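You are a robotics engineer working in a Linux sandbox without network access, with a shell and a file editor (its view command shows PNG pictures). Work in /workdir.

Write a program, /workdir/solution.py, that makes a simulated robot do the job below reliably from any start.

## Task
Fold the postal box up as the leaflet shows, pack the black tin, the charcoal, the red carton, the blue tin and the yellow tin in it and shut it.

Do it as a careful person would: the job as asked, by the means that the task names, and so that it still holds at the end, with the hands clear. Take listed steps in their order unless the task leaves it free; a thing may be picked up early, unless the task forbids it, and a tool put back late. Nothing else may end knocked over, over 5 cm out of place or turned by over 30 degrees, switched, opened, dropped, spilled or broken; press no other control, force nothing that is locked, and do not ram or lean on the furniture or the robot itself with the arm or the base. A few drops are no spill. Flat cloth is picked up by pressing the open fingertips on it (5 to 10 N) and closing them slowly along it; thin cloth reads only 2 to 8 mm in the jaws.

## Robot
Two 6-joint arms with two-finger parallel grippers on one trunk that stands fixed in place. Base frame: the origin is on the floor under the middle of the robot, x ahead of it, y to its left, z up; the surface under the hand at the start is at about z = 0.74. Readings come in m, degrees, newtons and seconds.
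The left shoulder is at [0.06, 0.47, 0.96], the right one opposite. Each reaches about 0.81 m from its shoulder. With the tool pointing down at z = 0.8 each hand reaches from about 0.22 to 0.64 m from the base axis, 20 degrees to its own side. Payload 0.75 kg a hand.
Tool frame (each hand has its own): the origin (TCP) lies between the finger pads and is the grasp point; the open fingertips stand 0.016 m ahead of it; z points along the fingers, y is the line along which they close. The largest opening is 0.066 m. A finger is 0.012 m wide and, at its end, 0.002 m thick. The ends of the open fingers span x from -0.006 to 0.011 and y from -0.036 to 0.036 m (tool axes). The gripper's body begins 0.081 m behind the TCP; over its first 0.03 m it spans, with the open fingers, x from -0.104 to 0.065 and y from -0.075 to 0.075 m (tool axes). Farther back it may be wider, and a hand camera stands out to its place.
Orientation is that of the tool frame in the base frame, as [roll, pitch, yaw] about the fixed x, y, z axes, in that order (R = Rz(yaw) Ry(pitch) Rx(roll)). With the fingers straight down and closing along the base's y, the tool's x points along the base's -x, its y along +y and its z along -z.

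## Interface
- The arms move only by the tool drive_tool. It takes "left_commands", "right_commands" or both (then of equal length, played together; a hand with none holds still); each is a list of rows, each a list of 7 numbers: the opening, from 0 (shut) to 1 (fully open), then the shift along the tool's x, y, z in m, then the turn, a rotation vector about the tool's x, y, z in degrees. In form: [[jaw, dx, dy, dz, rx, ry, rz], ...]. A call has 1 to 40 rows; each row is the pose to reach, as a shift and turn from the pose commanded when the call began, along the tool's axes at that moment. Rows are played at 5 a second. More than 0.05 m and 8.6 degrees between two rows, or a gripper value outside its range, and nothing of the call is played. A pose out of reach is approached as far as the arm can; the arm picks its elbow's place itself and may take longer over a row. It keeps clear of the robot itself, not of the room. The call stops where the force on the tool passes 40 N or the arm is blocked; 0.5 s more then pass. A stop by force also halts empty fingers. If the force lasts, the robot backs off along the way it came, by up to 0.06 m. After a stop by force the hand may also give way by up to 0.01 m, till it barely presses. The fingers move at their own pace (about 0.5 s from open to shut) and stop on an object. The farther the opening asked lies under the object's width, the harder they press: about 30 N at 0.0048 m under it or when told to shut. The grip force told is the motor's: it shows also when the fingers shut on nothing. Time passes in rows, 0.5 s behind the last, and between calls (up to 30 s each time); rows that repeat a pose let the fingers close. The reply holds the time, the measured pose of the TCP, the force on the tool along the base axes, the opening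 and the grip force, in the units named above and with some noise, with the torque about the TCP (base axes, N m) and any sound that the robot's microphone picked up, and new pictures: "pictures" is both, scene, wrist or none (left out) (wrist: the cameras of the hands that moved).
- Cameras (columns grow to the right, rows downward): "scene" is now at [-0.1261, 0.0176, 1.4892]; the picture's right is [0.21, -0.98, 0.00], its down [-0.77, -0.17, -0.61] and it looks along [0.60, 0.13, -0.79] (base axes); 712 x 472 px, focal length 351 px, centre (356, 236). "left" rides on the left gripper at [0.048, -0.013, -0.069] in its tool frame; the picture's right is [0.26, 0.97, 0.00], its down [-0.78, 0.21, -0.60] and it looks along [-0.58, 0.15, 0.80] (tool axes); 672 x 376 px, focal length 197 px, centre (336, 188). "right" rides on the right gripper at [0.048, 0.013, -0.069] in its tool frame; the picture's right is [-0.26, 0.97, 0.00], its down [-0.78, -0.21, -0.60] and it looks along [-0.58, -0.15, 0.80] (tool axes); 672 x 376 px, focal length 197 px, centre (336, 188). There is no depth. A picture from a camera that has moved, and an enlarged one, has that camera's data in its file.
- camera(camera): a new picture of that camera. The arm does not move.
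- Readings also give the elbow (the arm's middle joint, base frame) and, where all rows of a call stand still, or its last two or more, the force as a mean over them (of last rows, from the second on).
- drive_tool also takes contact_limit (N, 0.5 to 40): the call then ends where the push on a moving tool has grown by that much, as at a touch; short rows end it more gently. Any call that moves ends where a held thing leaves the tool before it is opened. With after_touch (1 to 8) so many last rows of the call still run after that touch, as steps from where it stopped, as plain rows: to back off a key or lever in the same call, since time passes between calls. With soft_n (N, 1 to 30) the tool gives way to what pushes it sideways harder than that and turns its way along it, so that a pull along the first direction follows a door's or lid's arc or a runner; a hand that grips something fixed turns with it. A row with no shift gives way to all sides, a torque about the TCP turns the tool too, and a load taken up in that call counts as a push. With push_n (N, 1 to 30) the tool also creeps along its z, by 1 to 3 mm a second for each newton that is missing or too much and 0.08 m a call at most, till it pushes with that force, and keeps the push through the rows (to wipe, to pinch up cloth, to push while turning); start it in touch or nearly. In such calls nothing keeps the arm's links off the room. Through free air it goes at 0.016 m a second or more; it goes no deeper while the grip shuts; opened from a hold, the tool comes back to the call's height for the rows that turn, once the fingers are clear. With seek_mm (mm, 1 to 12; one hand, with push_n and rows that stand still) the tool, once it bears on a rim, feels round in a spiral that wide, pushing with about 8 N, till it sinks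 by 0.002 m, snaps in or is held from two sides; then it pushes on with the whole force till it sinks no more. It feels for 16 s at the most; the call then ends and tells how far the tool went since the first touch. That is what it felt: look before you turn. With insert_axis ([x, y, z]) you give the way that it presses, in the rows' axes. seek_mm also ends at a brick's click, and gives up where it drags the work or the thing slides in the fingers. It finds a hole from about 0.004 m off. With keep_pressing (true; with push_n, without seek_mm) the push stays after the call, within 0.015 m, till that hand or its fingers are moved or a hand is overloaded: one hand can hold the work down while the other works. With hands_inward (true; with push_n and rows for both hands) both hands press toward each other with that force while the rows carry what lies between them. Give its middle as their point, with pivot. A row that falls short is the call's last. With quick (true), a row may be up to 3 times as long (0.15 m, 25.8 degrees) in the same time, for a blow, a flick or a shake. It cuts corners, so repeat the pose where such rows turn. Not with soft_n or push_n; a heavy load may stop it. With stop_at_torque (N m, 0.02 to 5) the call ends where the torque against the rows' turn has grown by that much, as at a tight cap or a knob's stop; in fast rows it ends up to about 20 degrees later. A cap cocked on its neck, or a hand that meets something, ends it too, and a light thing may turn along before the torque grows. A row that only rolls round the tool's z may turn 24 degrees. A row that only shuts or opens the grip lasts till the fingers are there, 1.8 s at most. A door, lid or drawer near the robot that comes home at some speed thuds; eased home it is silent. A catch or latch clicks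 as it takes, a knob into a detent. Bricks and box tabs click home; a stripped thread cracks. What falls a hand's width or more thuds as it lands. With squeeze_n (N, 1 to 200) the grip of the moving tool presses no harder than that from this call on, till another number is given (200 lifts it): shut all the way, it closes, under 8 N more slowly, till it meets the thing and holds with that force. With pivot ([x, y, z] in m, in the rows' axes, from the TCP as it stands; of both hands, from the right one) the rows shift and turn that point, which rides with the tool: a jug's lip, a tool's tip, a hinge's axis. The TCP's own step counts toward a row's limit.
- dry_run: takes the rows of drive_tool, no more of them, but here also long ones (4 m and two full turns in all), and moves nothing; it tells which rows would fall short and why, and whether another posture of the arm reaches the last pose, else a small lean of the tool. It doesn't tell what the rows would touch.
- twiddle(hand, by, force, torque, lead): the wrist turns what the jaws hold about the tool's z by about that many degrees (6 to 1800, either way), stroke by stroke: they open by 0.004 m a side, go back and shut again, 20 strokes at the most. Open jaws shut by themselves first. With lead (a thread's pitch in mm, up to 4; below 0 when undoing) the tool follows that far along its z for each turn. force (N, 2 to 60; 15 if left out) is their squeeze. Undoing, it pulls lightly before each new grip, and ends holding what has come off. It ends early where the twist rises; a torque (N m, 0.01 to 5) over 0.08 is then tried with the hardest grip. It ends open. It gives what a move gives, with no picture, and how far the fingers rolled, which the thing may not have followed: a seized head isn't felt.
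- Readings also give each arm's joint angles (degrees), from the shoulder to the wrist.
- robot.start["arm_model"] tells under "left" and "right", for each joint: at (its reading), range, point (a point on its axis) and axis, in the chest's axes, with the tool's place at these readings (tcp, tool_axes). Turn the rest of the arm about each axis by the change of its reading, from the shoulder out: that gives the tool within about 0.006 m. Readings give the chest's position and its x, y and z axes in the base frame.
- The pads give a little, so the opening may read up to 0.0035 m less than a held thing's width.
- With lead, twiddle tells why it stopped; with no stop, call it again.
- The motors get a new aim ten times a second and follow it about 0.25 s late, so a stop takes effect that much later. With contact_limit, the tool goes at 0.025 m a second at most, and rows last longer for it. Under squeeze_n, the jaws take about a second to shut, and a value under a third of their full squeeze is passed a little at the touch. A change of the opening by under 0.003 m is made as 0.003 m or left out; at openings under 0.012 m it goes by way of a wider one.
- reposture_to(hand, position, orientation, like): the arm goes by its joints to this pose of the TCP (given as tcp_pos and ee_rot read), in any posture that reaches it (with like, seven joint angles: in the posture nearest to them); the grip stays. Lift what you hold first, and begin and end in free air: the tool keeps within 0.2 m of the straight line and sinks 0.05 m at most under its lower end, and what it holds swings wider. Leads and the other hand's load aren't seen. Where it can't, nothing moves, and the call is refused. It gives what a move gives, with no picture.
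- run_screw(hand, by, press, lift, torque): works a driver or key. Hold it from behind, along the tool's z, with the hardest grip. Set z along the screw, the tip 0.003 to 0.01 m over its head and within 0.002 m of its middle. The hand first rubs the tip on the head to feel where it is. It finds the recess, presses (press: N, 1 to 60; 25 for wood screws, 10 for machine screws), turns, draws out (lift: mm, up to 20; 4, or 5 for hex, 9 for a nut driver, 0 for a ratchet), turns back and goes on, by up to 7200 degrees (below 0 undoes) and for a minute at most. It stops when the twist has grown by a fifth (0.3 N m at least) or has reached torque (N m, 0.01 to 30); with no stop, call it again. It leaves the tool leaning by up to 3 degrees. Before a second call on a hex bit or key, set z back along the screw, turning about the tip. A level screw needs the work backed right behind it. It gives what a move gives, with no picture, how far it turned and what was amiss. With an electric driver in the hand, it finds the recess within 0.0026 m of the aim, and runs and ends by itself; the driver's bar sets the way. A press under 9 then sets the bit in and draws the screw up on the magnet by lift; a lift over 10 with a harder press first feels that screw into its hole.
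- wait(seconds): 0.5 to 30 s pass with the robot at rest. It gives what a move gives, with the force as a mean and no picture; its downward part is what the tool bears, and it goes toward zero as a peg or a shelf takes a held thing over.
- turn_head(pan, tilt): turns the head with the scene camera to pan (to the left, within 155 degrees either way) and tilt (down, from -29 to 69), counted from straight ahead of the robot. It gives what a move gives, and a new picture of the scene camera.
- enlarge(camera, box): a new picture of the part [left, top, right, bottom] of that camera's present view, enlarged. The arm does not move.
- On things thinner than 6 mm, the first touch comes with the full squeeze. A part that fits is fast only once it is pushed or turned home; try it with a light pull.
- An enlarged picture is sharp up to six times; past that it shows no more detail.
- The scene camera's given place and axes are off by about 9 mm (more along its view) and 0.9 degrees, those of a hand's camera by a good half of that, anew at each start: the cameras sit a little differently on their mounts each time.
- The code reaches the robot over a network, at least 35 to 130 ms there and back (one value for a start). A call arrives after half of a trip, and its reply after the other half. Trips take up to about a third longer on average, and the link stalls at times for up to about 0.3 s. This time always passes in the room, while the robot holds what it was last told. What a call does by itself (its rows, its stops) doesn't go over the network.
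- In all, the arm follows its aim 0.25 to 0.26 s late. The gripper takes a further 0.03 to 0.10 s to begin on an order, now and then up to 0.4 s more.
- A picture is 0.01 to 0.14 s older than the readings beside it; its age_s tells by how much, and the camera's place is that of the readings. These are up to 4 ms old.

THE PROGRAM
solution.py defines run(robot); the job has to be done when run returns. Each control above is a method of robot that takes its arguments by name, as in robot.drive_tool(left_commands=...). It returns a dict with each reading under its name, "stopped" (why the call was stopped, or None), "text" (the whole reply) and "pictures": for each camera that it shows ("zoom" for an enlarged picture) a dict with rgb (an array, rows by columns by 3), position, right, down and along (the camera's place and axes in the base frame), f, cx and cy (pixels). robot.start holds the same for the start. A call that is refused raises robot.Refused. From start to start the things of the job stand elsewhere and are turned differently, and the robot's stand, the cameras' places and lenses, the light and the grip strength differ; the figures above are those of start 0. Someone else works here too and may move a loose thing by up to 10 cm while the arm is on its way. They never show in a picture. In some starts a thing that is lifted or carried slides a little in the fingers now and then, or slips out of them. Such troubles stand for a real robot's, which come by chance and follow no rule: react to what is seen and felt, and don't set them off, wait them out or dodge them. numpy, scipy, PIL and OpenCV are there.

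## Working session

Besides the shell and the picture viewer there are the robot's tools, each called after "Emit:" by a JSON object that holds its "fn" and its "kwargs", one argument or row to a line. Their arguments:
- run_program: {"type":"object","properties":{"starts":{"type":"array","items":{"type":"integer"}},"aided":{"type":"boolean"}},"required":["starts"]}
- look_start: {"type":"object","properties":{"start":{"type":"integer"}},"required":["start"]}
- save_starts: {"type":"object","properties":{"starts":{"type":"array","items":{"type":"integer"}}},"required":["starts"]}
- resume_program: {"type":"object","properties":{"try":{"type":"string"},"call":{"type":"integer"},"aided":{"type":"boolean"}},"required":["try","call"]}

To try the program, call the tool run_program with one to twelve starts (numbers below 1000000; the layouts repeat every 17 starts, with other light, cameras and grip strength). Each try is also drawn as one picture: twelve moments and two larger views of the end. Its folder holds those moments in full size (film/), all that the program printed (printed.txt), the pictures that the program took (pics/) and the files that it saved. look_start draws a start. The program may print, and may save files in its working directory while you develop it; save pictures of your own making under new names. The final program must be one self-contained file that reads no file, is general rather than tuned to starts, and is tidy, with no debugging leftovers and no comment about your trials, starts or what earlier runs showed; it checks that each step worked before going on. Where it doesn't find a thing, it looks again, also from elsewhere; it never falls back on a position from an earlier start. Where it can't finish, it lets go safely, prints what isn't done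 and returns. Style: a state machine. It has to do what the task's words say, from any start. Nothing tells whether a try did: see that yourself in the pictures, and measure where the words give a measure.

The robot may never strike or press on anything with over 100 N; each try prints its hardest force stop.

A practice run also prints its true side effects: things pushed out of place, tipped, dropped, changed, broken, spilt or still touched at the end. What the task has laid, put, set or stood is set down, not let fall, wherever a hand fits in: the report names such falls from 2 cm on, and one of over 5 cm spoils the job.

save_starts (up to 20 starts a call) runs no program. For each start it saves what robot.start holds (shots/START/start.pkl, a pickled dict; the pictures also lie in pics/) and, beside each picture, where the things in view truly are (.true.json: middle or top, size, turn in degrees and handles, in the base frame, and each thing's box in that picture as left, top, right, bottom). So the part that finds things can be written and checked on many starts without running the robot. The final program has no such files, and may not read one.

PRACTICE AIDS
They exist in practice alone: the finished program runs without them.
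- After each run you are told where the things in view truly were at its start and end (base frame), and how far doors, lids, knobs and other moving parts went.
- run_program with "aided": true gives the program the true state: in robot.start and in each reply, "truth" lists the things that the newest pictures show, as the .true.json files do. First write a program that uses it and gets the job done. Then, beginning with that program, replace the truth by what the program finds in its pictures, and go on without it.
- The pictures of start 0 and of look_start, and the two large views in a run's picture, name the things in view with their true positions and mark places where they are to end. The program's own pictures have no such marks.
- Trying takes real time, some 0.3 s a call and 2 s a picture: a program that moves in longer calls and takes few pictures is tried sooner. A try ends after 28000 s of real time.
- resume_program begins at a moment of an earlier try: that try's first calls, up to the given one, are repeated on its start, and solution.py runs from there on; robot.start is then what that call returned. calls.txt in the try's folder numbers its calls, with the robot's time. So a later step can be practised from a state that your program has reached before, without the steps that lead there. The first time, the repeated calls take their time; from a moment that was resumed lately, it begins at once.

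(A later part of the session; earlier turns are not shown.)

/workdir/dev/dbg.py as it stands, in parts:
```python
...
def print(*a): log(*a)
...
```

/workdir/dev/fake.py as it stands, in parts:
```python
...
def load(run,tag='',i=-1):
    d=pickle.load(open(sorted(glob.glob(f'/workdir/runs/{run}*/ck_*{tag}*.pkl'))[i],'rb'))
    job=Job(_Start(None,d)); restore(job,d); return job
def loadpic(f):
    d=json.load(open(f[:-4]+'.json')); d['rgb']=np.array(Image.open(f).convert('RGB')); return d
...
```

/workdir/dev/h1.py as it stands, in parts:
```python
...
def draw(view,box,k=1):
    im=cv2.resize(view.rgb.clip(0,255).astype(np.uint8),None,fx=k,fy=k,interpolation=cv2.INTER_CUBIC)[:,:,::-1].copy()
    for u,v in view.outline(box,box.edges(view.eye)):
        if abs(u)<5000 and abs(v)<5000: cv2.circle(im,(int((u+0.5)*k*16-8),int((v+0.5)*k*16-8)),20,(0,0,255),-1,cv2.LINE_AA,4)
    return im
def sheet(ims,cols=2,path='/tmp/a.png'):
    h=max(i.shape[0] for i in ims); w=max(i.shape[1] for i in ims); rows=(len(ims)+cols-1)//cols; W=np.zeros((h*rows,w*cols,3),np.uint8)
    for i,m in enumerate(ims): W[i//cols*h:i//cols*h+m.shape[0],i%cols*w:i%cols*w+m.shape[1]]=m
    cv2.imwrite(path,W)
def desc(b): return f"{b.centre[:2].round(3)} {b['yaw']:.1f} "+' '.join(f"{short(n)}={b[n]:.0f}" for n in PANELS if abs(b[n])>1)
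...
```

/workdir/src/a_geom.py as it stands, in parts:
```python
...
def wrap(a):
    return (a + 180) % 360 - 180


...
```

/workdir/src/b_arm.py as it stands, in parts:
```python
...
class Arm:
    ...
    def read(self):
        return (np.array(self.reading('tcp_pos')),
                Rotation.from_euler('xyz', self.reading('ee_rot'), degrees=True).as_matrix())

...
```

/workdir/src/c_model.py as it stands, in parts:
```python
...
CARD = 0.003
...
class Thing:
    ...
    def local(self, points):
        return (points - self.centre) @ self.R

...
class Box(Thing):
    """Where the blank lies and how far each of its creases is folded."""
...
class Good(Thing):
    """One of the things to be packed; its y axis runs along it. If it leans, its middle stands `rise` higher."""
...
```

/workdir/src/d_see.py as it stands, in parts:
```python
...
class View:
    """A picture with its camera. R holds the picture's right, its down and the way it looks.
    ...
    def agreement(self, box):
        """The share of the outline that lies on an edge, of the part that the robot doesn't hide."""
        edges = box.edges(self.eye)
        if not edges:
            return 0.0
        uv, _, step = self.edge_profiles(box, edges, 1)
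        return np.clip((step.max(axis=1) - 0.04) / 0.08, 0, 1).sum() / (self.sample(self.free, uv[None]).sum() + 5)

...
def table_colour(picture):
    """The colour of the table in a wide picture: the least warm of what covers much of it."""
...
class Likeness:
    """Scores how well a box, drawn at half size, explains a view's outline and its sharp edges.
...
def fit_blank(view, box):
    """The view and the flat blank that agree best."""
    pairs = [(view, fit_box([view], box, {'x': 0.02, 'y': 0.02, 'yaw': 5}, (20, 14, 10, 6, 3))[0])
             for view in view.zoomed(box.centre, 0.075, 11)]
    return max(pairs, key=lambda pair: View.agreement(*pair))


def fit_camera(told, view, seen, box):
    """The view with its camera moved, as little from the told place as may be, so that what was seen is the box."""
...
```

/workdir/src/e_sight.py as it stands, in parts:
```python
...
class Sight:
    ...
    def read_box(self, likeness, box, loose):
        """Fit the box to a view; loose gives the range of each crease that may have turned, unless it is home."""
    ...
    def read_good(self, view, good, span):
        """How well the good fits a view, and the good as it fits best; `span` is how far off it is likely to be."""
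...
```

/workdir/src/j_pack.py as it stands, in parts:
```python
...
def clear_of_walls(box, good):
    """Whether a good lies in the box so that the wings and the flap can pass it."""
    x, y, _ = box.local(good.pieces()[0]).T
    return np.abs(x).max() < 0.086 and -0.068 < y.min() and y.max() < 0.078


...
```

View /workdir/runs/101_start145/film.png

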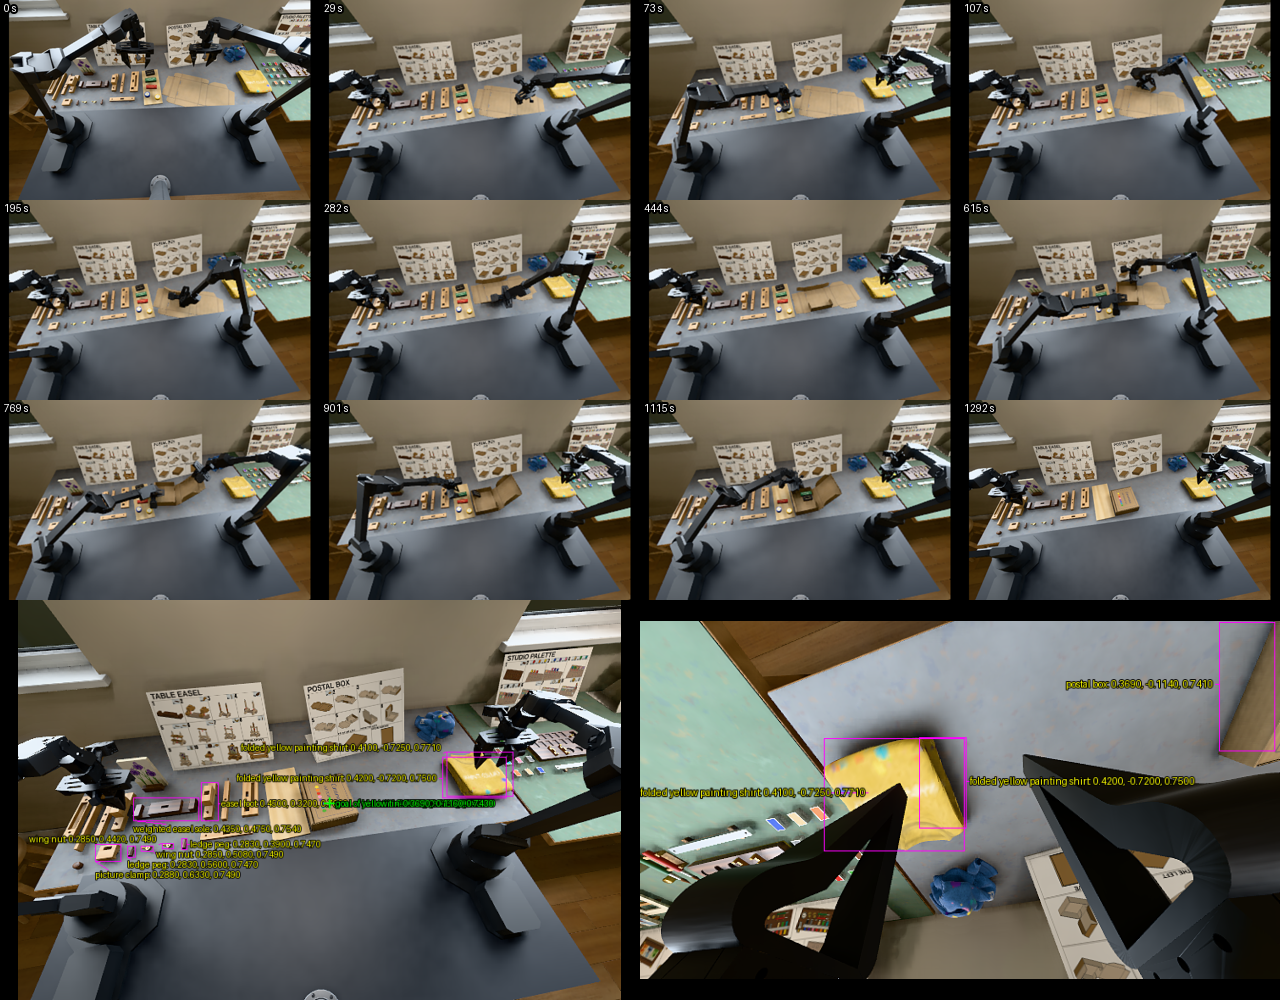

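```bash
cd /workdir && ls runs/101_start145 runs/101_start145/film && ls runs/101_start145/pics | tail -90 | tr '\n' ' ' && sed -n '440,748p' runs/101_start145/calls.txt | cut -c1-110 | grep -v reposture | head -150; cat dev/mont.py
```

```text
runs/101_start145:
calls.txt
film
film.png
pics
printed.txt
solution.py

runs/101_start145/film:
00_0s.png
01_29s.png
02_73s.png
03_107s.png
04_195s.png
05_282s.png
06_444s.png
07_615s.png
08_769s.png
09_901s.png
10_1115s.png
11_1292s.png
625_zoom.json 625_zoom.png 626_zoom.json 626_zoom.png 629_left.json 629_left.png 640_zoom.json 640_zoom.png 641_zoom.json 641_zoom.png 644_left.json 644_left.png 649_zoom.json 649_zoom.png 650_zoom.json 650_zoom.png 654_left.json 654_left.png 659_zoom.json 659_zoom.png 660_zoom.json 660_zoom.png 663_left.json 663_left.png 674_zoom.json 674_zoom.png 675_zoom.json 675_zoom.png 678_left.json 678_left.png 683_zoom.json 683_zoom.png 684_zoom.json 684_zoom.png 687_left.json 687_left.png 692_zoom.json 692_zoom.png 693_zoom.json 693_zoom.png 697_left.json 697_left.png 708_zoom.json 708_zoom.png 709_zoom.json 709_zoom.png 712_left.json 712_left.png 717_zoom.json 717_zoom.png 718_zoom.json 718_zoom.png 721_left.json 721_left.png 726_zoom.json 726_zoom.png 727_zoom.json 727_zoom.png 730_left.json 730_left.png 734_left.json 734_left.png 736_left.json 736_left.png 747_zoom.json 747_zoom.png 748_zoom.json 748_zoom.png 751_left.json 751_left.png 755_left.json 755_left.png 757_left.json 757_left.png 767_zoom.json 767_zoom.png 768_zoom.json 768_zoom.png 771_left.json 771_left.png 775_left.json 775_left.png 777_left.json 777_left.png 788_zoom.json 788_zoom.png 789_zoom.json 789_zoom.png 806_zoom.json 806_zoom.png 441 836.6 s enlarge
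442 837.0 s enlarge
446 844.8 s drive_tool
447 846.2 s drive_tool
448 848.1 s drive_tool
449 848.9 s drive_tool
450 850.1 s drive_tool
451 851.2 s drive_tool
455 855.7 s enlarge
456 856.1 s enlarge
458 860.8 s drive_tool
459 860.9 s camera
460 863.6 s drive_tool
461 864.8 s drive_tool
462 866.4 s drive_tool
463 866.4 s camera
464 870.8 s drive_tool
467 873.3 s drive_tool
469 875.8 s enlarge
470 876.0 s enlarge
471 877.4 s enlarge
472 878.6 s enlarge
474 883.3 s drive_tool
475 883.4 s camera
478 889.5 s drive_tool
479 889.5 s camera
482 898.0 s drive_tool
483 898.1 s camera
484 901.1 s drive_tool
485 902.3 s drive_tool
486 903.9 s drive_tool
487 903.9 s camera
488 907.7 s drive_tool
489 907.7 s camera
490 910.1 s drive_tool
491 911.5 s drive_tool
492 912.8 s drive_tool
493 914.1 s drive_tool
494 914.9 s drive_tool
495 916.1 s drive_tool
496 917.3 s drive_tool
497 918.3 s drive_tool
499 921.0 s enlarge
500 921.2 s enlarge
501 922.4 s enlarge
502 923.5 s enlarge
504 929.5 s drive_tool
505 929.5 s camera
506 932.0 s drive_tool
507 933.2 s drive_tool
508 934.8 s drive_tool
509 934.8 s camera
510 937.6 s drive_tool
511 937.7 s camera
512 938.9 s drive_tool
513 941.7 s drive_tool
514 943.0 s drive_tool
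515 945.1 s drive_tool
518 947.9 s drive_tool
520 950.8 s enlarge
521 951.0 s enlarge
523 957.3 s drive_tool
524 957.3 s camera
527 960.9 s drive_tool
529 963.4 s enlarge
530 963.7 s enlarge
532 969.1 s drive_tool
533 969.2 s camera
536 972.5 s drive_tool
538 975.1 s enlarge
539 975.4 s enlarge
541 980.6 s drive_tool
542 980.6 s camera
543 983.0 s drive_tool
544 984.1 s drive_tool
545 985.7 s drive_tool
548 988.0 s drive_tool
549 989.4 s drive_tool
550 991.8 s drive_tool
551 994.4 s drive_tool
553 996.9 s enlarge
554 997.1 s enlarge
556 1002.5 s drive_tool
557 1002.5 s camera
560 1006.2 s drive_tool
562 1008.8 s enlarge
563 1009.0 s enlarge
565 1014.2 s drive_tool
566 1014.3 s camera
569 1018.0 s drive_tool
571 1020.6 s enlarge
572 1020.8 s enlarge
574 1026.0 s drive_tool
575 1026.0 s camera
576 1028.4 s drive_tool
577 1029.5 s drive_tool
578 1031.1 s drive_tool
581 1033.9 s drive_tool
582 1035.3 s drive_tool
583 1037.7 s drive_tool
584 1040.2 s drive_tool
586 1042.8 s enlarge
587 1043.0 s enlarge
589 1048.0 s drive_tool
590 1048.0 s camera
593 1051.3 s drive_tool
595 1053.9 s enlarge
596 1054.1 s enlarge
598 1059.3 s drive_tool
599 1059.3 s camera
602 1063.0 s drive_tool
604 1065.6 s enlarge
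605 1065.8 s enlarge
607 1071.0 s drive_tool
608 1071.0 s camera
609 1073.4 s drive_tool
610 1074.6 s drive_tool
611 1076.1 s drive_tool
614 1078.9 s drive_tool
615 1080.3 s drive_tool
616 1082.7 s drive_tool
617 1085.2 s drive_tool
619 1087.8 s enlarge
620 1088.0 s enlarge
622 1093.3 s drive_tool
623 1093.3 s camera
626 1096.8 s drive_tool
628 1099.4 s enlarge
629 1099.6 s enlarge
631 1104.8 s drive_tool
632 1104.9 s camera
635 1108.4 s drive_tool
637 1110.9 s enlarge
638 1111.1 s enlarge
640 1116.3 s drive_tool
641 1116.4 s camera
642 1118.7 s drive_tool
643 1119.9 s drive_tool
644 1121.5 s drive_tool
647 1124.0 s drive_tool
648 1125.3 s drive_tool
649 1127.7 s drive_tool
650 1130.1 s drive_tool
652 1132.6 s enlarge
653 1132.8 s enlarge
655 1138.0 s drive_tool
656 1138.1 s camera
659 1142.0 s drive_tool
661 1144.6 s enlarge
662 1144.8 s enlarge
import sys
from PIL import Image
fs=sys.argv[1:]
cols=2
if fs[0].isdigit(): cols=int(fs.pop(0))
ims=[Image.open(f).convert('RGB') for f in fs]
w=712 if cols<=2 else 1424//cols
ims=[m.resize((w,int(m.height*w/m.width)),Image.LANCZOS) if m.width>w else m for m in ims]
h=max(m.height for m in ims); rows=(len(ims)+cols-1)//cols
W=Image.new('RGB',(w*min(cols,len(ims)),h*rows))
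for i,m in enumerate(ims): W.paste(m,((i%cols)*w,(i//cols)*h))
W.save('/tmp/a.png')
```

```bash
cd /workdir/runs/101_start145/pics && ls | grep png | awk -F_ '$1>520 && $1<630' | tr '\n' ' '; cd /workdir; cat dev/h1.py; cat dev/fake.py
```

```text
521_zoom.png 522_zoom.png 523_zoom.png 526_left.png 530_left.png 534_left.png 539_left.png 541_left.png 551_zoom.png 552_zoom.png 553_zoom.png 554_zoom.png 557_left.png 561_left.png 563_left.png 573_zoom.png 574_zoom.png 577_left.png 582_zoom.png 583_zoom.png 586_left.png 591_zoom.png 592_zoom.png 595_left.png 606_zoom.png 607_zoom.png 611_left.png 616_zoom.png 617_zoom.png 620_left.png 625_zoom.png 626_zoom.png 629_left.png exec(open('/workdir/dev/fake.py').read())
def draw(view,box,k=1):
    im=cv2.resize(view.rgb.clip(0,255).astype(np.uint8),None,fx=k,fy=k,interpolation=cv2.INTER_CUBIC)[:,:,::-1].copy()
    for u,v in view.outline(box,box.edges(view.eye)):
        if abs(u)<5000 and abs(v)<5000: cv2.circle(im,(int((u+0.5)*k*16-8),int((v+0.5)*k*16-8)),20,(0,0,255),-1,cv2.LINE_AA,4)
    return im
def sheet(ims,cols=2,path='/tmp/a.png'):
    h=max(i.shape[0] for i in ims); w=max(i.shape[1] for i in ims); rows=(len(ims)+cols-1)//cols; W=np.zeros((h*rows,w*cols,3),np.uint8)
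    for i,m in enumerate(ims): W[i//cols*h:i//cols*h+m.shape[0],i%cols*w:i%cols*w+m.shape[1]]=m
    cv2.imwrite(path,W)
def desc(b): return f"{b.centre[:2].round(3)} {b['yaw']:.1f} "+' '.join(f"{short(n)}={b[n]:.0f}" for n in PANELS if abs(b[n])>1)
def why(arm,ways,flip,beside=None):
    q=None; out=[]
    beside = arm.other.body(arm.other.joints) if beside is None else beside
    for i,way in enumerate(ways):
        last,q=q,arm.joints_for(way,None,flip); aim=q+arm.load_of(q,way); p,R=forward(arm.hand,q); x,_,z=(p+HAND_POINTS@R.T).T
        d={'lo%d'%(JOINT_RANGE[:,0]-aim).argmax():(JOINT_RANGE[:,0]-aim).max(),'hi%d'%(aim-JOINT_RANGE[:,1]).argmax():(aim-JOINT_RANGE[:,1]).max(),'straight':STRAIGHT_WRIST-least_bend(q if last is None else last,q),
           'jump':0 if last is None else np.abs(q-last)[[3,5]].max()-190,'plate':1000*np.minimum(PLATE_EDGE-x,PLATE_TOP-z).max(),'lee':-1000*arm.rig.leeway(way,flip),'apart':1000*(APART-cdist(arm.body(q),beside).min())}
        out+=[(k,round(v,1),i) for k,v in d.items() if v>0]
    best={}
    for k,v,i in out:
        if v>best.get(k,(0,))[0]: best[k]=(v,i)
    return ' '.join(f'{k}={v:.0f}@{i}' for k,(v,i) in best.items()) or 'ok'
import glob,pickle,time,json,sys
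from PIL import Image
for f in sorted(glob.glob('/workdir/src/*.py')): exec(compile(open(f).read(),f,'exec'))
_p=print
RESUME=''; exec(open('/workdir/dev/dbg.py').read()); print=_p
np.set_printoptions(precision=3, suppress=True, linewidth=200)
def load(run,tag='',i=-1):
    d=pickle.load(open(sorted(glob.glob(f'/workdir/runs/{run}*/ck_*{tag}*.pkl'))[i],'rb'))
    job=Job(_Start(None,d)); restore(job,d); return job
def loadpic(f):
    d=json.load(open(f[:-4]+'.json')); d['rgb']=np.array(Image.open(f).convert('RGB')); return d
def things(s,cam='scene'):
    T=json.load(open(f'/workdir/shots/{s}/pics/000_{cam}.true.json')); T=T['things'] if isinstance(T,dict) else T
    return {t['name']:t for t in T}
def fake_job(s):
    """a job at start s as after calibration, from the truth"""
    d=pickle.load(open(sorted(glob.glob('/workdir/runs/069_start25/ck_*cal*.pkl'))[-1],'rb'))
    job=Job(_Start(None,d)); rig=job.rig; T=things(s); t=T['postal box']
    for a in (rig.left,rig.right): a.errors=np.zeros(18); a.errors[11]=-0.011
    rig.box=Box({'x':t['centre'][0],'y':t['centre'][1],'yaw':t['yaw']})
    p=loadpic(f'/workdir/shots/{s}/pics/000_scene.png'); w=View(p,table_colour(p)); w=fit_camera(w,w,rig.box,rig.box)
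    for n in GOODS:
        for cam in ('scene','left','right'):
            if n in things(s,cam): t=things(s,cam)[n]; break
        rig.goods[n]=Good({'name':n,'x':t['centre'][0],'y':t['centre'][1],'z':BOARD,'yaw':t['yaw']+(90 if t['size'][0]>t['size'][1]+.005 else 0)})
    m=cv2.morphologyEx((w.smooth.max(axis=2)<75).astype(np.uint8),cv2.MORPH_CLOSE,np.ones((11,11),np.uint8)); m=cv2.dilate(m,np.ones((9,9),np.uint8))
    P=w.on_level(np.dstack(np.indices(m.shape)[::-1]),TABLE); by=np.mean([g['y'] for g in rig.goods.values()])
    w.smooth[(m>0)&(P[...,0]>0.4)&(P[...,0]<0.6)&(P[...,1]<by-0.085)&(P[...,1]>by-0.62)]=128; w.smooth=cv2.medianBlur(w.smooth,3)
    rig.table=Table(w,rig.box,rig.goods.values()); job.wide=w
    return job
UP={('side',1):84,('side',-1):84}; EARS={**UP,**{('ear',s,t):84 for s in (1,-1) for t in (1,-1)}}
TRAY={**EARS,**TUCKED}; OPENBOX={**TRAY,'back':44,'lid':10,('wing',1):91,('wing',-1):91,'flap':65}
def fmap(title,fn,vals={},yaws=(160,180,200),xs=np.arange(0.34,0.481,0.02),ys=(-0.06,-0.10,-0.14,-0.18,-0.22,-0.26,-0.30)):
    print(title,' x=',xs.round(2),yaws); t0=time.time()
    for y in ys:
        row=[]
        for yaw in yaws:
            r=''
            for x in xs:
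                try: k=fn(Box({'x':x,'y':y,'yaw':yaw,**vals})); r+=k if isinstance(k,str) else '#'
                except Setback as e: r+='.' if 'reach' in str(e) else '-'
            row.append(r)
        print('  y=%.2f'%y,'   '.join(row))
    print('  %.0f ms each'%((time.time()-t0)*1000/len(ys)/len(xs)/len(yaws)))
```

```bash
cd /workdir/runs/101_start145/pics && python3 /workdir/dev/mont.py 3 554_zoom.png 561_left.png 563_left.png 573_zoom.png 574_zoom.png 577_left.png 595_left.png 607_zoom.png 727_zoom.png 730_left.png 734_left.png 747_zoom.png
```

```text
(no output)
```

View /tmp/a.png

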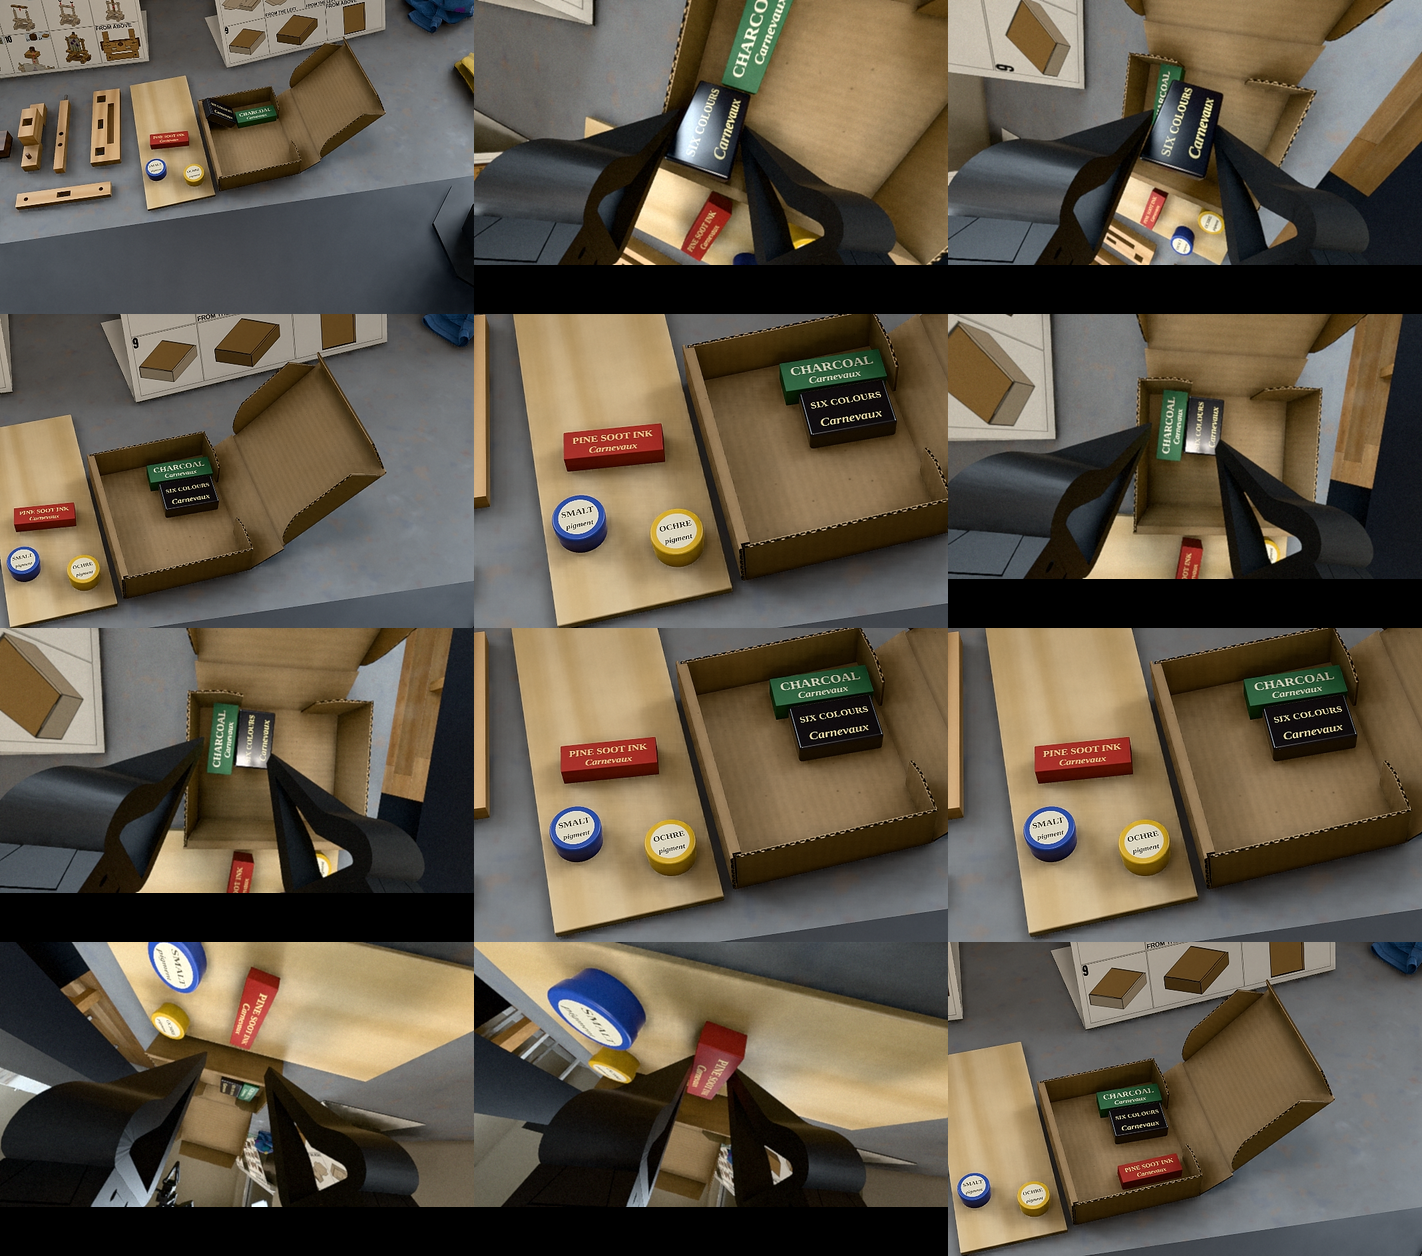

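```bash
cd /workdir && ls runs/101_start145/pics | grep png | head -12 | tr '\n' ' '; cat runs/101_start145/pics/577_left.json; echo; cat dev/dbg.py | head -90
```

```text
000_left.png 000_right.png 000_scene.png 003_scene.png 004_zoom.png 005_zoom.png 006_scene.png 007_zoom.png 008_right.png 011_right.png 015_right.png 018_right.png {"position": [0.417, -0.1183, 0.9321], "right": [-0.9888, -0.1489, -0.0067], "down": [-0.1486, 0.9884, -0.0313], "along": [0.0112, -0.0299, -0.9995], "f": 196.8, "cx": 336.0, "cy": 188.0, "age_s": 0.015}
import pickle,base64,zlib,time,builtins
np.set_printoptions(precision=4, suppress=True, linewidth=200)
ANG={}; VERBOSE=set(); CUR=['']
_log=[]
def log(*a):
    with open('log.txt','a') as f: builtins.print(*a,file=f)
def print(*a): log(*a)
def say(*a): log(*a); builtins.print(*a)
def short(n):
    return n if isinstance(n,str) else n[0]+('N' if n[1]>0 else 'F')+('' if len(n)<3 else 'b' if n[2]>0 else 'f')
TN={'front wall':'front','wall top':'top','inner wall':'inner','back wall':'back','lid':'lid','lid flap':'flap'}
for _s,_w in ((1,'right'),(-1,'left')):
    TN.update({f'{_w} side':('side',_s),f'{_w} front ear':('ear',_s,-1),f'{_w} back ear':('ear',_s,1),f'{_w} lid wing':('wing',_s)})
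def _note(self,name,reply):
    self.calls=getattr(self,'calls',0)+1
    for l in reply['text'].split('\n'):
        if l and not l.startswith(('clock','left_','right_','chest','head pan','left joints allow','right joints allow','stops so far','taken')) and 'of its own' not in l: log(f'   [{self.calls}] TEXT',l[:200])
    if 'truth' in reply and reply.get('pictures'):
        T=reply['truth']; T=T['things'] if isinstance(T,dict) else T; self.T={t['name']:t for t in T}
Rig.note=_note
def told(rig,tag,est=None):
    out=[]; T=getattr(rig,'T',{})
    if 'postal box' in T:
        t=T['postal box']; out.append(f"true {t['centre'][:2]} {t['yaw']:.0f}"+(f" TILT {t['tilt']} z {t['centre'][2]}" if t['tilt'] else ''))
    if est is not None: out.append(f"est {est.centre[:2].round(3)} {wrap(est['yaw']):.1f}")
    now={TN[n[11:]]:t['now'] for n,t in T.items() if n[11:] in TN and 'now' in t}
    for n in PANELS:
        changed=n in now and abs(now[n]-ANG.get(n,0))>0.9; e=est[n] if est is not None else None
        if changed: ANG[n]=now[n]
        if changed or (e is not None and abs(e-ANG.get(('e',n),0))>1.5): out.append(f"{short(n)}={now.get(n,'')}"+(f"/{e:.0f}" if e is not None else '')); ANG['e',n]=e if e is not None else ANG.get(('e',n),0)
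    log(f"[{rig.calls}] {tag} t={rig.readings['clock']}",', '.join(out))
_survey=Sight.survey
def survey(self,*a):
    b=_survey(self,*a); told(self.rig,f'  survey {self.fit:.2f}',b); return b
Sight.survey=survey
_find_good=Sight.find_good
def find_good(self,good,view):
    _find_good(self,good,view); rig=self.rig; g=rig.goods[good.name]; t=getattr(rig,'T',{}).get(g.name)
    if np.linalg.norm(g.centre-good.centre)<0.001 and not rig.box.holds(g): return
    log(f"   {g.name} {'in box '+str((rig.box.local(g.centre)*1000).round()) if rig.box.holds(g) else g.centre.round(3)} yaw {wrap(g['yaw']-rig.box['yaw']*rig.box.holds(g)):.0f}",
        '' if t is None else f"err {((g.centre-t['centre'])*1000).round(1)} {(g['yaw']-t['yaw']+45)%90-45:.0f} tilt {t['tilt']}")
    return g
Sight.find_good=find_good
def plain(v):
    if isinstance(v,(Box,Good)): return ('@'+type(v).__name__,v.values)
    if isinstance(v,Way): return ('@Way',tuple(v))
    if isinstance(v,Table): return ('@Table',v.__dict__)
    if isinstance(v,Step): return '@shut' if v is SHUT_STEP else None
    if isinstance(v,Counter): return ('@Counter',dict(v))
    if type(v) is dict: return {k:plain(x) for k,x in v.items()}
    if type(v) is list: return [plain(x) for x in v]
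    return v
def rich(v):
    if type(v) is str and v=='@shut': return SHUT_STEP
    if type(v) is tuple and len(v)==2 and isinstance(v[0],str) and v[0][0]=='@':
        if v[0]=='@Table': t=Table.__new__(Table); t.__dict__.update(v[1]); t.height=np.where(t.height<0.05,Table.LOW,t.height); return t
        return Way(*v[1]) if v[0]=='@Way' else {'@Box':Box,'@Good':Good,'@Counter':Counter}[v[0]](v[1])
    if type(v) is dict: return {k:rich(x) for k,x in v.items()}
    if type(v) is list: return [rich(x) for x in v]
    return v
def _plain(o,skip): return {k:plain(v) for k,v in o.__dict__.items() if k not in skip}
def checkpoint(job,tag):
    rig=job.rig; w=job.sight.whole
    d=dict(job=_plain(job,('rig','sight')),rig=_plain(rig,('robot','left','right','readings','T','trail')),left=_plain(rig.left,('rig',)),right=_plain(rig.right,('rig',)),
           readings={k:v for k,v in rig.readings.items() if k not in('pictures','truth','text')},pose=job.sight.pose,grey=job.sight.grey,whole=None if w is None else (w.eye,w.R,w.f,w.middle,w.rgb.shape),ANG=ANG)
    pickle.dump(d,open(f'ck_{rig.calls:04d}_{tag}.pkl','wb'))
def restore(job,d):
    rig=job.rig
    for o,k in ((job,'job'),(rig,'rig'),(rig.left,'left'),(rig.right,'right')): o.__dict__.update(rich(d[k]))
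    rig.readings=d['readings']; job.sight.pose=d['pose']; job.sight.grey=d['grey']; ANG.update(d['ANG'])
    w=job.sight.whole=View.__new__(View); w.eye,w.R,w.f,w.middle,shape=d['whole']; w.rgb=np.zeros(shape,np.float32)
class _Start:
    def __init__(s,robot,d): s.r=robot; s.start=d['readings']
    def __getattr__(s,k): return getattr(s.r,k)
def begin(robot):
    if not RESUME: return Job(robot)
    d=pickle.loads(zlib.decompress(base64.b64decode(RESUME))); job=Job(_Start(robot,d)); restore(job,d); return job
def truth(rig,tag='',*names):
    rig.call('enlarge',camera='scene',box=[150,100,600,400]); T=getattr(rig,'T',{})
    got={TN[k[11:]]:t['now'] for k,t in T.items() if k[11:] in TN and 'now' in t}; t=T.get('postal box')
    if 'pack' in CUR[0] and CUR[0][9:] in T:
        g=T[CUR[0][9:]]; log('      TRUE good-tip',((np.array(g['centre'])-rig.left.tip())*1000).round(),g['yaw'],'tilt',g['tilt']); return
    log(f'   [{rig.calls}] TRUE',tag,f"{t['centre']} {t['yaw']:.0f} tilt {t['tilt']}" if t else '',' '.join(f"{short(n)}={a}" for n,a in got.items() if abs(a)>1.5 or n in names))
    return got
def show(arm,tag='',T=True):
    h=arm.here; log('    ',tag,arm.hand[0],'err',np.round((h.p-arm.way.p)*1000,1),np.round(to_rotvec(h.R@arm.way.R.T),1),'F',arm.reading('contact_force'),'w',arm.opening,arm.reading('gripper_force'))
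    if T and any(v in CUR[0] for v in VERBOSE): truth(arm.rig)
class Halt(Exception): pass
def watched(job,stop=None,most=99):
    """log each state, checkpoint before each decision; stop before the step whose name holds `stop`"""
```

```bash
cd /workdir && cat > dev/r145.py <<'EOF'
exec(open('/workdir/dev/h1.py').read())
P='/workdir/runs/101_start145/pics/'
job=load('098_start128','',0); rig=job.rig; sight=job.sight
p=loadpic(P+'003_scene.png'); grey=table_colour(p); whole=View(p,grey)
blank=Box({'x':0.359,'y':-0.234,'yaw':161})
v=View(loadpic(P+'005_zoom.png'),grey); v,seen=fit_blank(v,blank)
v=fit_camera(whole,v,seen,blank); pose=v.eye,v.R; print('agree',v.agreement(blank),v.eye-whole.eye)
V=lambda n: View(loadpic(P+n+'.png'),grey,*pose)
box=Box({'x':0.369,'y':-0.114,'yaw':186,**OPENBOX,('ear',1,1):88,('ear',-1,1):88})
v=V('573_zoom'); box=sight.read_box(Likeness(v,box),box,{'back':(20,90)}); print(desc(box),v.agreement(box)); rig.box=box
def G(n,x,y,yaw=0): return Good({'name':n,**dict(zip('xyz',box(x,y,CARD))),'yaw':box['yaw']+yaw})
if __name__=='__main__':
    ims=[draw(v,box)]
    v=V('574_zoom')
    for start in ((-0.055,0.025),):
      for tin in ((-0.06,-0.065),(0.002,0.03),(-0.023,0.03)):
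        rig.goods={'black tin':G('black tin',*tin),'charcoal':G('charcoal',*start)}
        for n in rig.goods:
            fit,g=sight.read_good(v,rig.goods[n],0.3); rig.goods[n]=g
            print(n,round(fit,2),box.local(g.centre),wrap(g['yaw']-box['yaw']),g.fallen,g['roll'],clear_of_walls(box,g)); ims.append(draw(v,g))
    sheet(ims[:4])
EOF
python3 dev/r145.py
```

```text
agree 0.78271604 [ 0.004 -0.003 -0.005]
[ 0.369 -0.117] 185.9 front=90 top=90 inner=90 back=40 lid=10 flap=66 sideN=90 earNf=90 earNb=88 wingN=92 sideF=90 earFf=90 earFb=88 wingF=92 0.5837324
     fits black tin [ 0.    0.47  0.53  0.08  0.11 -0.1  -0.09 -0.1  -0.09 -0.1  -0.1  -0.1  -0.06 -0.1  -0.09 -0.08 -0.1  -0.06 -0.06  0.08  0.04 -0.1  -0.06 -0.1  -0.1  -0.06 -0.06 -0.07 -0.1  -0.1  -0.1  -0.1  -0.1
 -0.06 -0.06 -0.08 -0.06 -0.1  -0.09 -0.1  -0.06 -0.06 -0.09 -0.1 ]
black tin 0.53 [-0.027  0.036  0.003] -3.2462783987730006 False 0 True
     fits charcoal [ 0.44  0.47  0.44  0.4   0.01  0.03 -0.09  0.    0.   -0.1 ]
charcoal 0.47 [-0.049  0.028  0.023] -10.0 False 0 True
     fits black tin [ 0.16  0.52  0.53  0.09  0.37 -0.1  -0.1  -0.1  -0.09 -0.1  -0.1  -0.06 -0.09 -0.1  -0.1  -0.1  -0.1  -0.1  -0.1  -0.1  -0.1  -0.09  0.07  0.07]
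black tin 0.53 [-0.027  0.036  0.003] -3.2490875380130433 False 0 True
     fits charcoal [ 0.44  0.47  0.44  0.4   0.01  0.03 -0.09  0.    0.   -0.1 ]
charcoal 0.47 [-0.049  0.028  0.023] -10.0 False 0 True
     fits black tin [ 0.53  0.52  0.53  0.09  0.37 -0.1  -0.1  -0.1  -0.09 -0.1  -0.1  -0.06 -0.09 -0.1  -0.1  -0.1  -0.1  -0.1  -0.1  -0.1  -0.1  -0.09  0.07  0.07]
black tin 0.53 [-0.027  0.036  0.003] -3.256005985088848 False 0.0 True
     fits charcoal [ 0.44  0.47  0.44  0.4   0.01  0.03 -0.09  0.    0.   -0.1 ]
charcoal 0.47 [-0.049  0.028  0.023] -10.0 False 0 True
```

View /tmp/a.png

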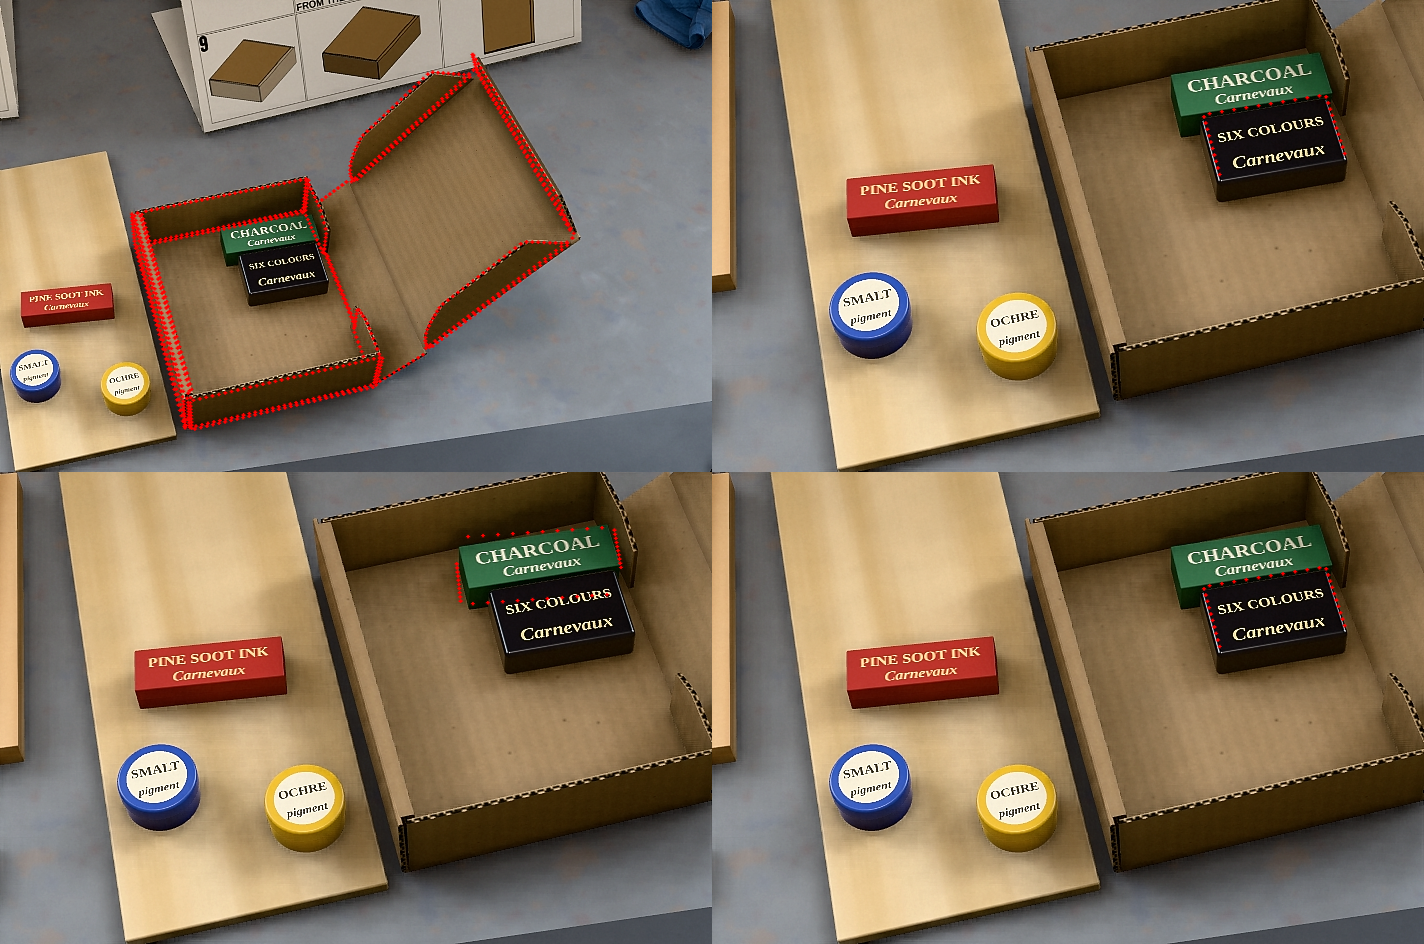

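```bash
cd /workdir && cat > dev/ends.sh <<'EOF'
#!/bin/bash
# last zoom picture of each try of a run
python3 /workdir/dev/mont.py 4 $(for d in /workdir/runs/$1_*; do ls $d/pics/*_zoom.png | sort -V | tail -1; done); ls -d /workdir/runs/$1_* | xargs -n1 basename | tr '\n' ' '
EOF
bash dev/ends.sh 101; echo; awk '{print $1,$2,$4}' runs/101_start138/calls.txt | grep -n enlarge | awk '{printf "%s@%s ",$1,$2}' | sed -E 's/[0-9]+://g'
```

```text
101_start136 101_start137 101_start138 101_start139 101_start141 101_start144 101_start145 101_start147 
4@6.3 5@6.9 7@7.3 52@50.6 53@53.1 92@88.2 94@90.4 107@117.8 115@131.5 125@153.6 136@183.0 153@231.6 162@247.0 175@274.2 185@296.5 196@325.9 215@376.8 234@418.9 253@460.3 272@500.4 281@515.2 300@558.3 309@572.5 325@611.4 372@709.5 373@710.4 378@721.6 387@735.1 403@773.9 423@821.4 443@866.7 463@909.8 468@922.4 470@923.2 471@923.6 484@943.3 485@943.7 504@974.1 505@974.5 524@1004.1 525@1004.4 544@1036.4 545@1036.6 564@1067.6 565@1067.9 584@1100.7 585@1101.0 601@1146.5 
```

View /tmp/a.png

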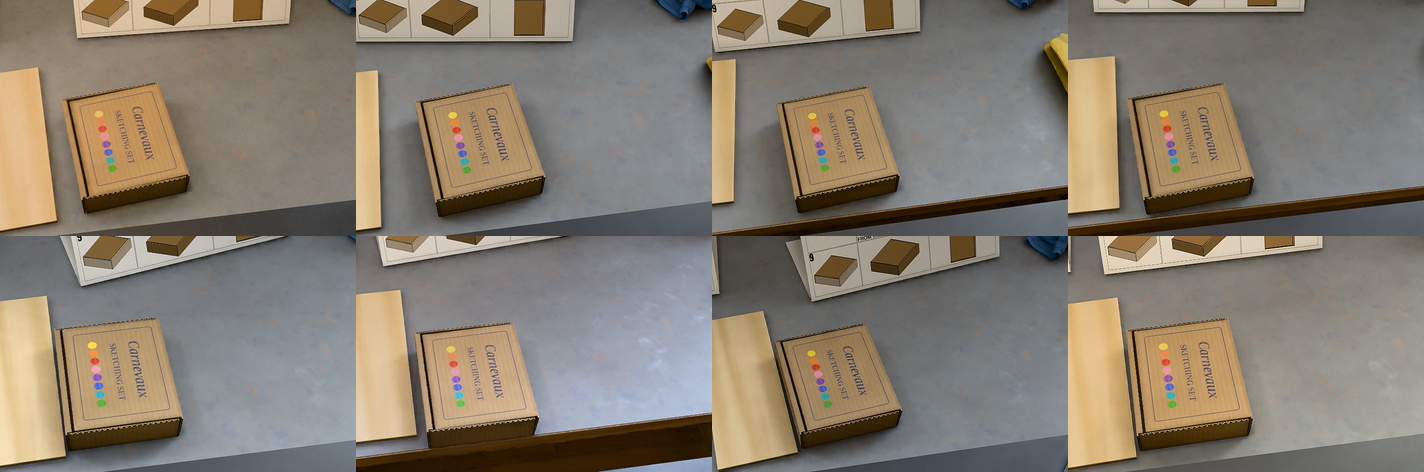

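```bash
cd /workdir && sed -n '325,388p' runs/101_start138/calls.txt | awk '{printf "%s %s %s; ",$1,$2,substr($4,1,5)}'; echo; ls runs/101_start138/pics | grep png | awk -F_ '$1>360 && $1<450' | tr '\n' ' '; echo; grep -n "show(" src/*.py | wc -l; sed -n 90,140p dev/dbg.py
```

```text
325 611.4 enlar; 326 614.5 repos; 327 616.5 drive; 328 618.0 drive; 329 619.0 drive; 330 621.1 repos; 331 622.7 drive; 332 628.3 drive; 333 630.5 drive; 334 632.0 drive; 335 633.4 drive; 336 637.4 drive; 337 641.3 drive; 338 642.1 drive; 339 643.9 drive; 340 645.7 drive; 341 647.1 drive; 342 651.0 drive; 343 651.8 drive; 344 653.0 drive; 345 654.8 drive; 346 656.2 drive; 347 657.7 drive; 348 658.5 repos; 349 659.4 repos; 350 660.4 drive; 351 662.3 drive; 352 664.3 drive; 353 665.9 drive; 354 667.0 drive; 355 671.0 drive; 356 673.1 drive; 357 675.2 drive; 358 676.8 drive; 359 677.9 drive; 360 681.9 drive; 361 686.3 drive; 362 688.5 drive; 363 690.1 drive; 364 692.3 drive; 365 698.0 drive; 366 699.8 drive; 367 701.0 drive; 368 702.9 drive; 369 705.3 drive; 370 707.2 repos; 371 709.3 repos; 372 709.5 enlar; 373 710.4 enlar; 374 712.8 repos; 375 717.2 drive; 376 719.3 drive; 377 721.4 repos; 378 721.6 enlar; 379 724.5 repos; 380 726.6 drive; 381 728.0 drive; 382 729.3 drive; 383 730.1 drive; 384 731.3 drive; 385 732.6 drive; 386 735.0 repos; 387 735.1 enlar; 388 738.0 repos; 
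370_zoom.png 419_zoom.png 420_zoom.png 426_zoom.png 435_zoom.png 
39
    """log each state, checkpoint before each decision; stop before the step whose name holds `stop`"""
    job.bad=[]
    def wrapped(name):
        fn=getattr(Job,name)
        def state(self):
            step=self.step.name if self.step and name in ('fold','move_box','pack','reach') else ''
            if step: CUR[0]=step if name!='move_box' else 'move'
            if stop and stop in step: raise Halt(step)
            if name=='decide': checkpoint(self,'decide')
            t0=time.process_time()
            if step or name in ('recover','give_up'): log(f'[{getattr(self.rig,"calls",0)}] == {name} {step}')
            try: return fn(self)
            except Setback as e:
                import traceback
                BAD.append(f'{name} {step}: {str(e)[:70]}'); log('   SETBACK',e,[f'{f.name}:{f.lineno}' for f in traceback.extract_tb(e.__traceback__)[-4:]])
                if len(BAD)>most: raise Halt('too many setbacks')
                raise
            finally:
                if time.process_time()-t0>6: log(f'   cpu {time.process_time()-t0:.0f}s in {name}')
        return state
    for name in STATES: setattr(job,name,partial(wrapped(name),job))
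    return job
BAD=[]; STATES='find_box measure_arms look look_round decide fold move_box find_goods choose_good reach pack recover give_up'.split()
def drive(robot,stop=None,most=99,first=None):
    import traceback
    job=watched(begin(robot),stop,most); d=job.__dict__
    global _plain
    old=_plain
    _plain=lambda o,skip: old(o,(*skip,*STATES,'bad','plan'))
    try: job.run(first or ('decide' if RESUME else 'find_box'))
    except Halt as e: say('halted',e)
    except Exception as e: say('FAILED',repr(e)[:300],[f'{f.name}:{f.lineno}' for f in traceback.extract_tb(e.__traceback__)[-6:]])
    say(f"calls {job.rig.calls} t={job.rig.readings['clock']:.0f} last: {job.step and job.step.name}; again:",{k:v for k,v in job.tries.items() if v>1+(k=='pack the black tin') and k[:5]!='bring'})
    for b in BAD[:8]: builtins.print('  ',b)
    return job
def guarded(fn):
    def run(robot):
        import traceback
        try: fn(robot)
        except Exception as e:
            say('FAILED',repr(e)[:300],[f'{f.name}:{f.lineno}' for f in traceback.extract_tb(e.__traceback__)[-5:]])
    return run
def on_level(self, pixels, z):
    """Where the rays through these pixels meet a level plane."""
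    d = (np.asarray(pixels, float) - self.middle) / self.f
    d = np.concatenate([d, np.ones_like(d[..., :1])], axis=-1) @ self.R.T
    return self.eye + d * (z - self.eye[2]) / d[..., 2:]
View.on_level=on_level
```

```bash
cd /workdir && cat dev/ed.py && grep -n "def stand" -A6 src/e_sight.py && ls -t dev | head -20 && ls runs | grep -E "^09[4-9]|^100" | tr '\n' ' '; grep -l "ODD" runs/*/log.txt
```

```text
def sub(p,*pairs):
    p='/workdir/'+p; s=open(p).read()
    for a,b in pairs:
        assert s.count(a)==1,(p,a,s.count(a)); s=s.replace(a,b)
    open(p,'w').write(s)
def cut(p,a,b,new):
    p='/workdir/'+p; s=open(p).read(); i=s.index(a); j=len(s) if b is None else s.index(b,i); open(p,'w').write(s[:i]+new+s[j:])
94:    def stand(self, view, good):
95-        """The good moved along the line of sight till it stands on what lies under it."""
96-        ray = good.centre - view.eye
97-        return good.at(view.eye + ray * (self.rig.level_under(good) + good.rise - view.eye[2]) / ray[2])
98-
99-    def leanings(self, view, good):
100-        """How a long good that looks like this one may lean on the front wall, if it fell across it."""
ends.sh
r145.py
t124.py
sim.py
t128.py
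t117.py
tk.py
t118.py
drop.py
t105.py
first.py
fake.py
dbg.py
lint.py
w5.py
w4.py
pk.sh
full.py
ed.py
w3.py
094_start115 094_start116 094_start117 094_start118 094_start119 094_start120 096_start118 097_start118 098_start117 098_start121 098_start122 098_start123 098_start124 098_start125 098_start127 098_start128 099_start124 100_start124 runs/094_start115/log.txt
runs/094_start119/log.txt
runs/098_start117/log.txt
runs/098_start122/log.txt
runs/098_start123/log.txt
runs/098_start124/log.txt
runs/098_start127/log.txt
```

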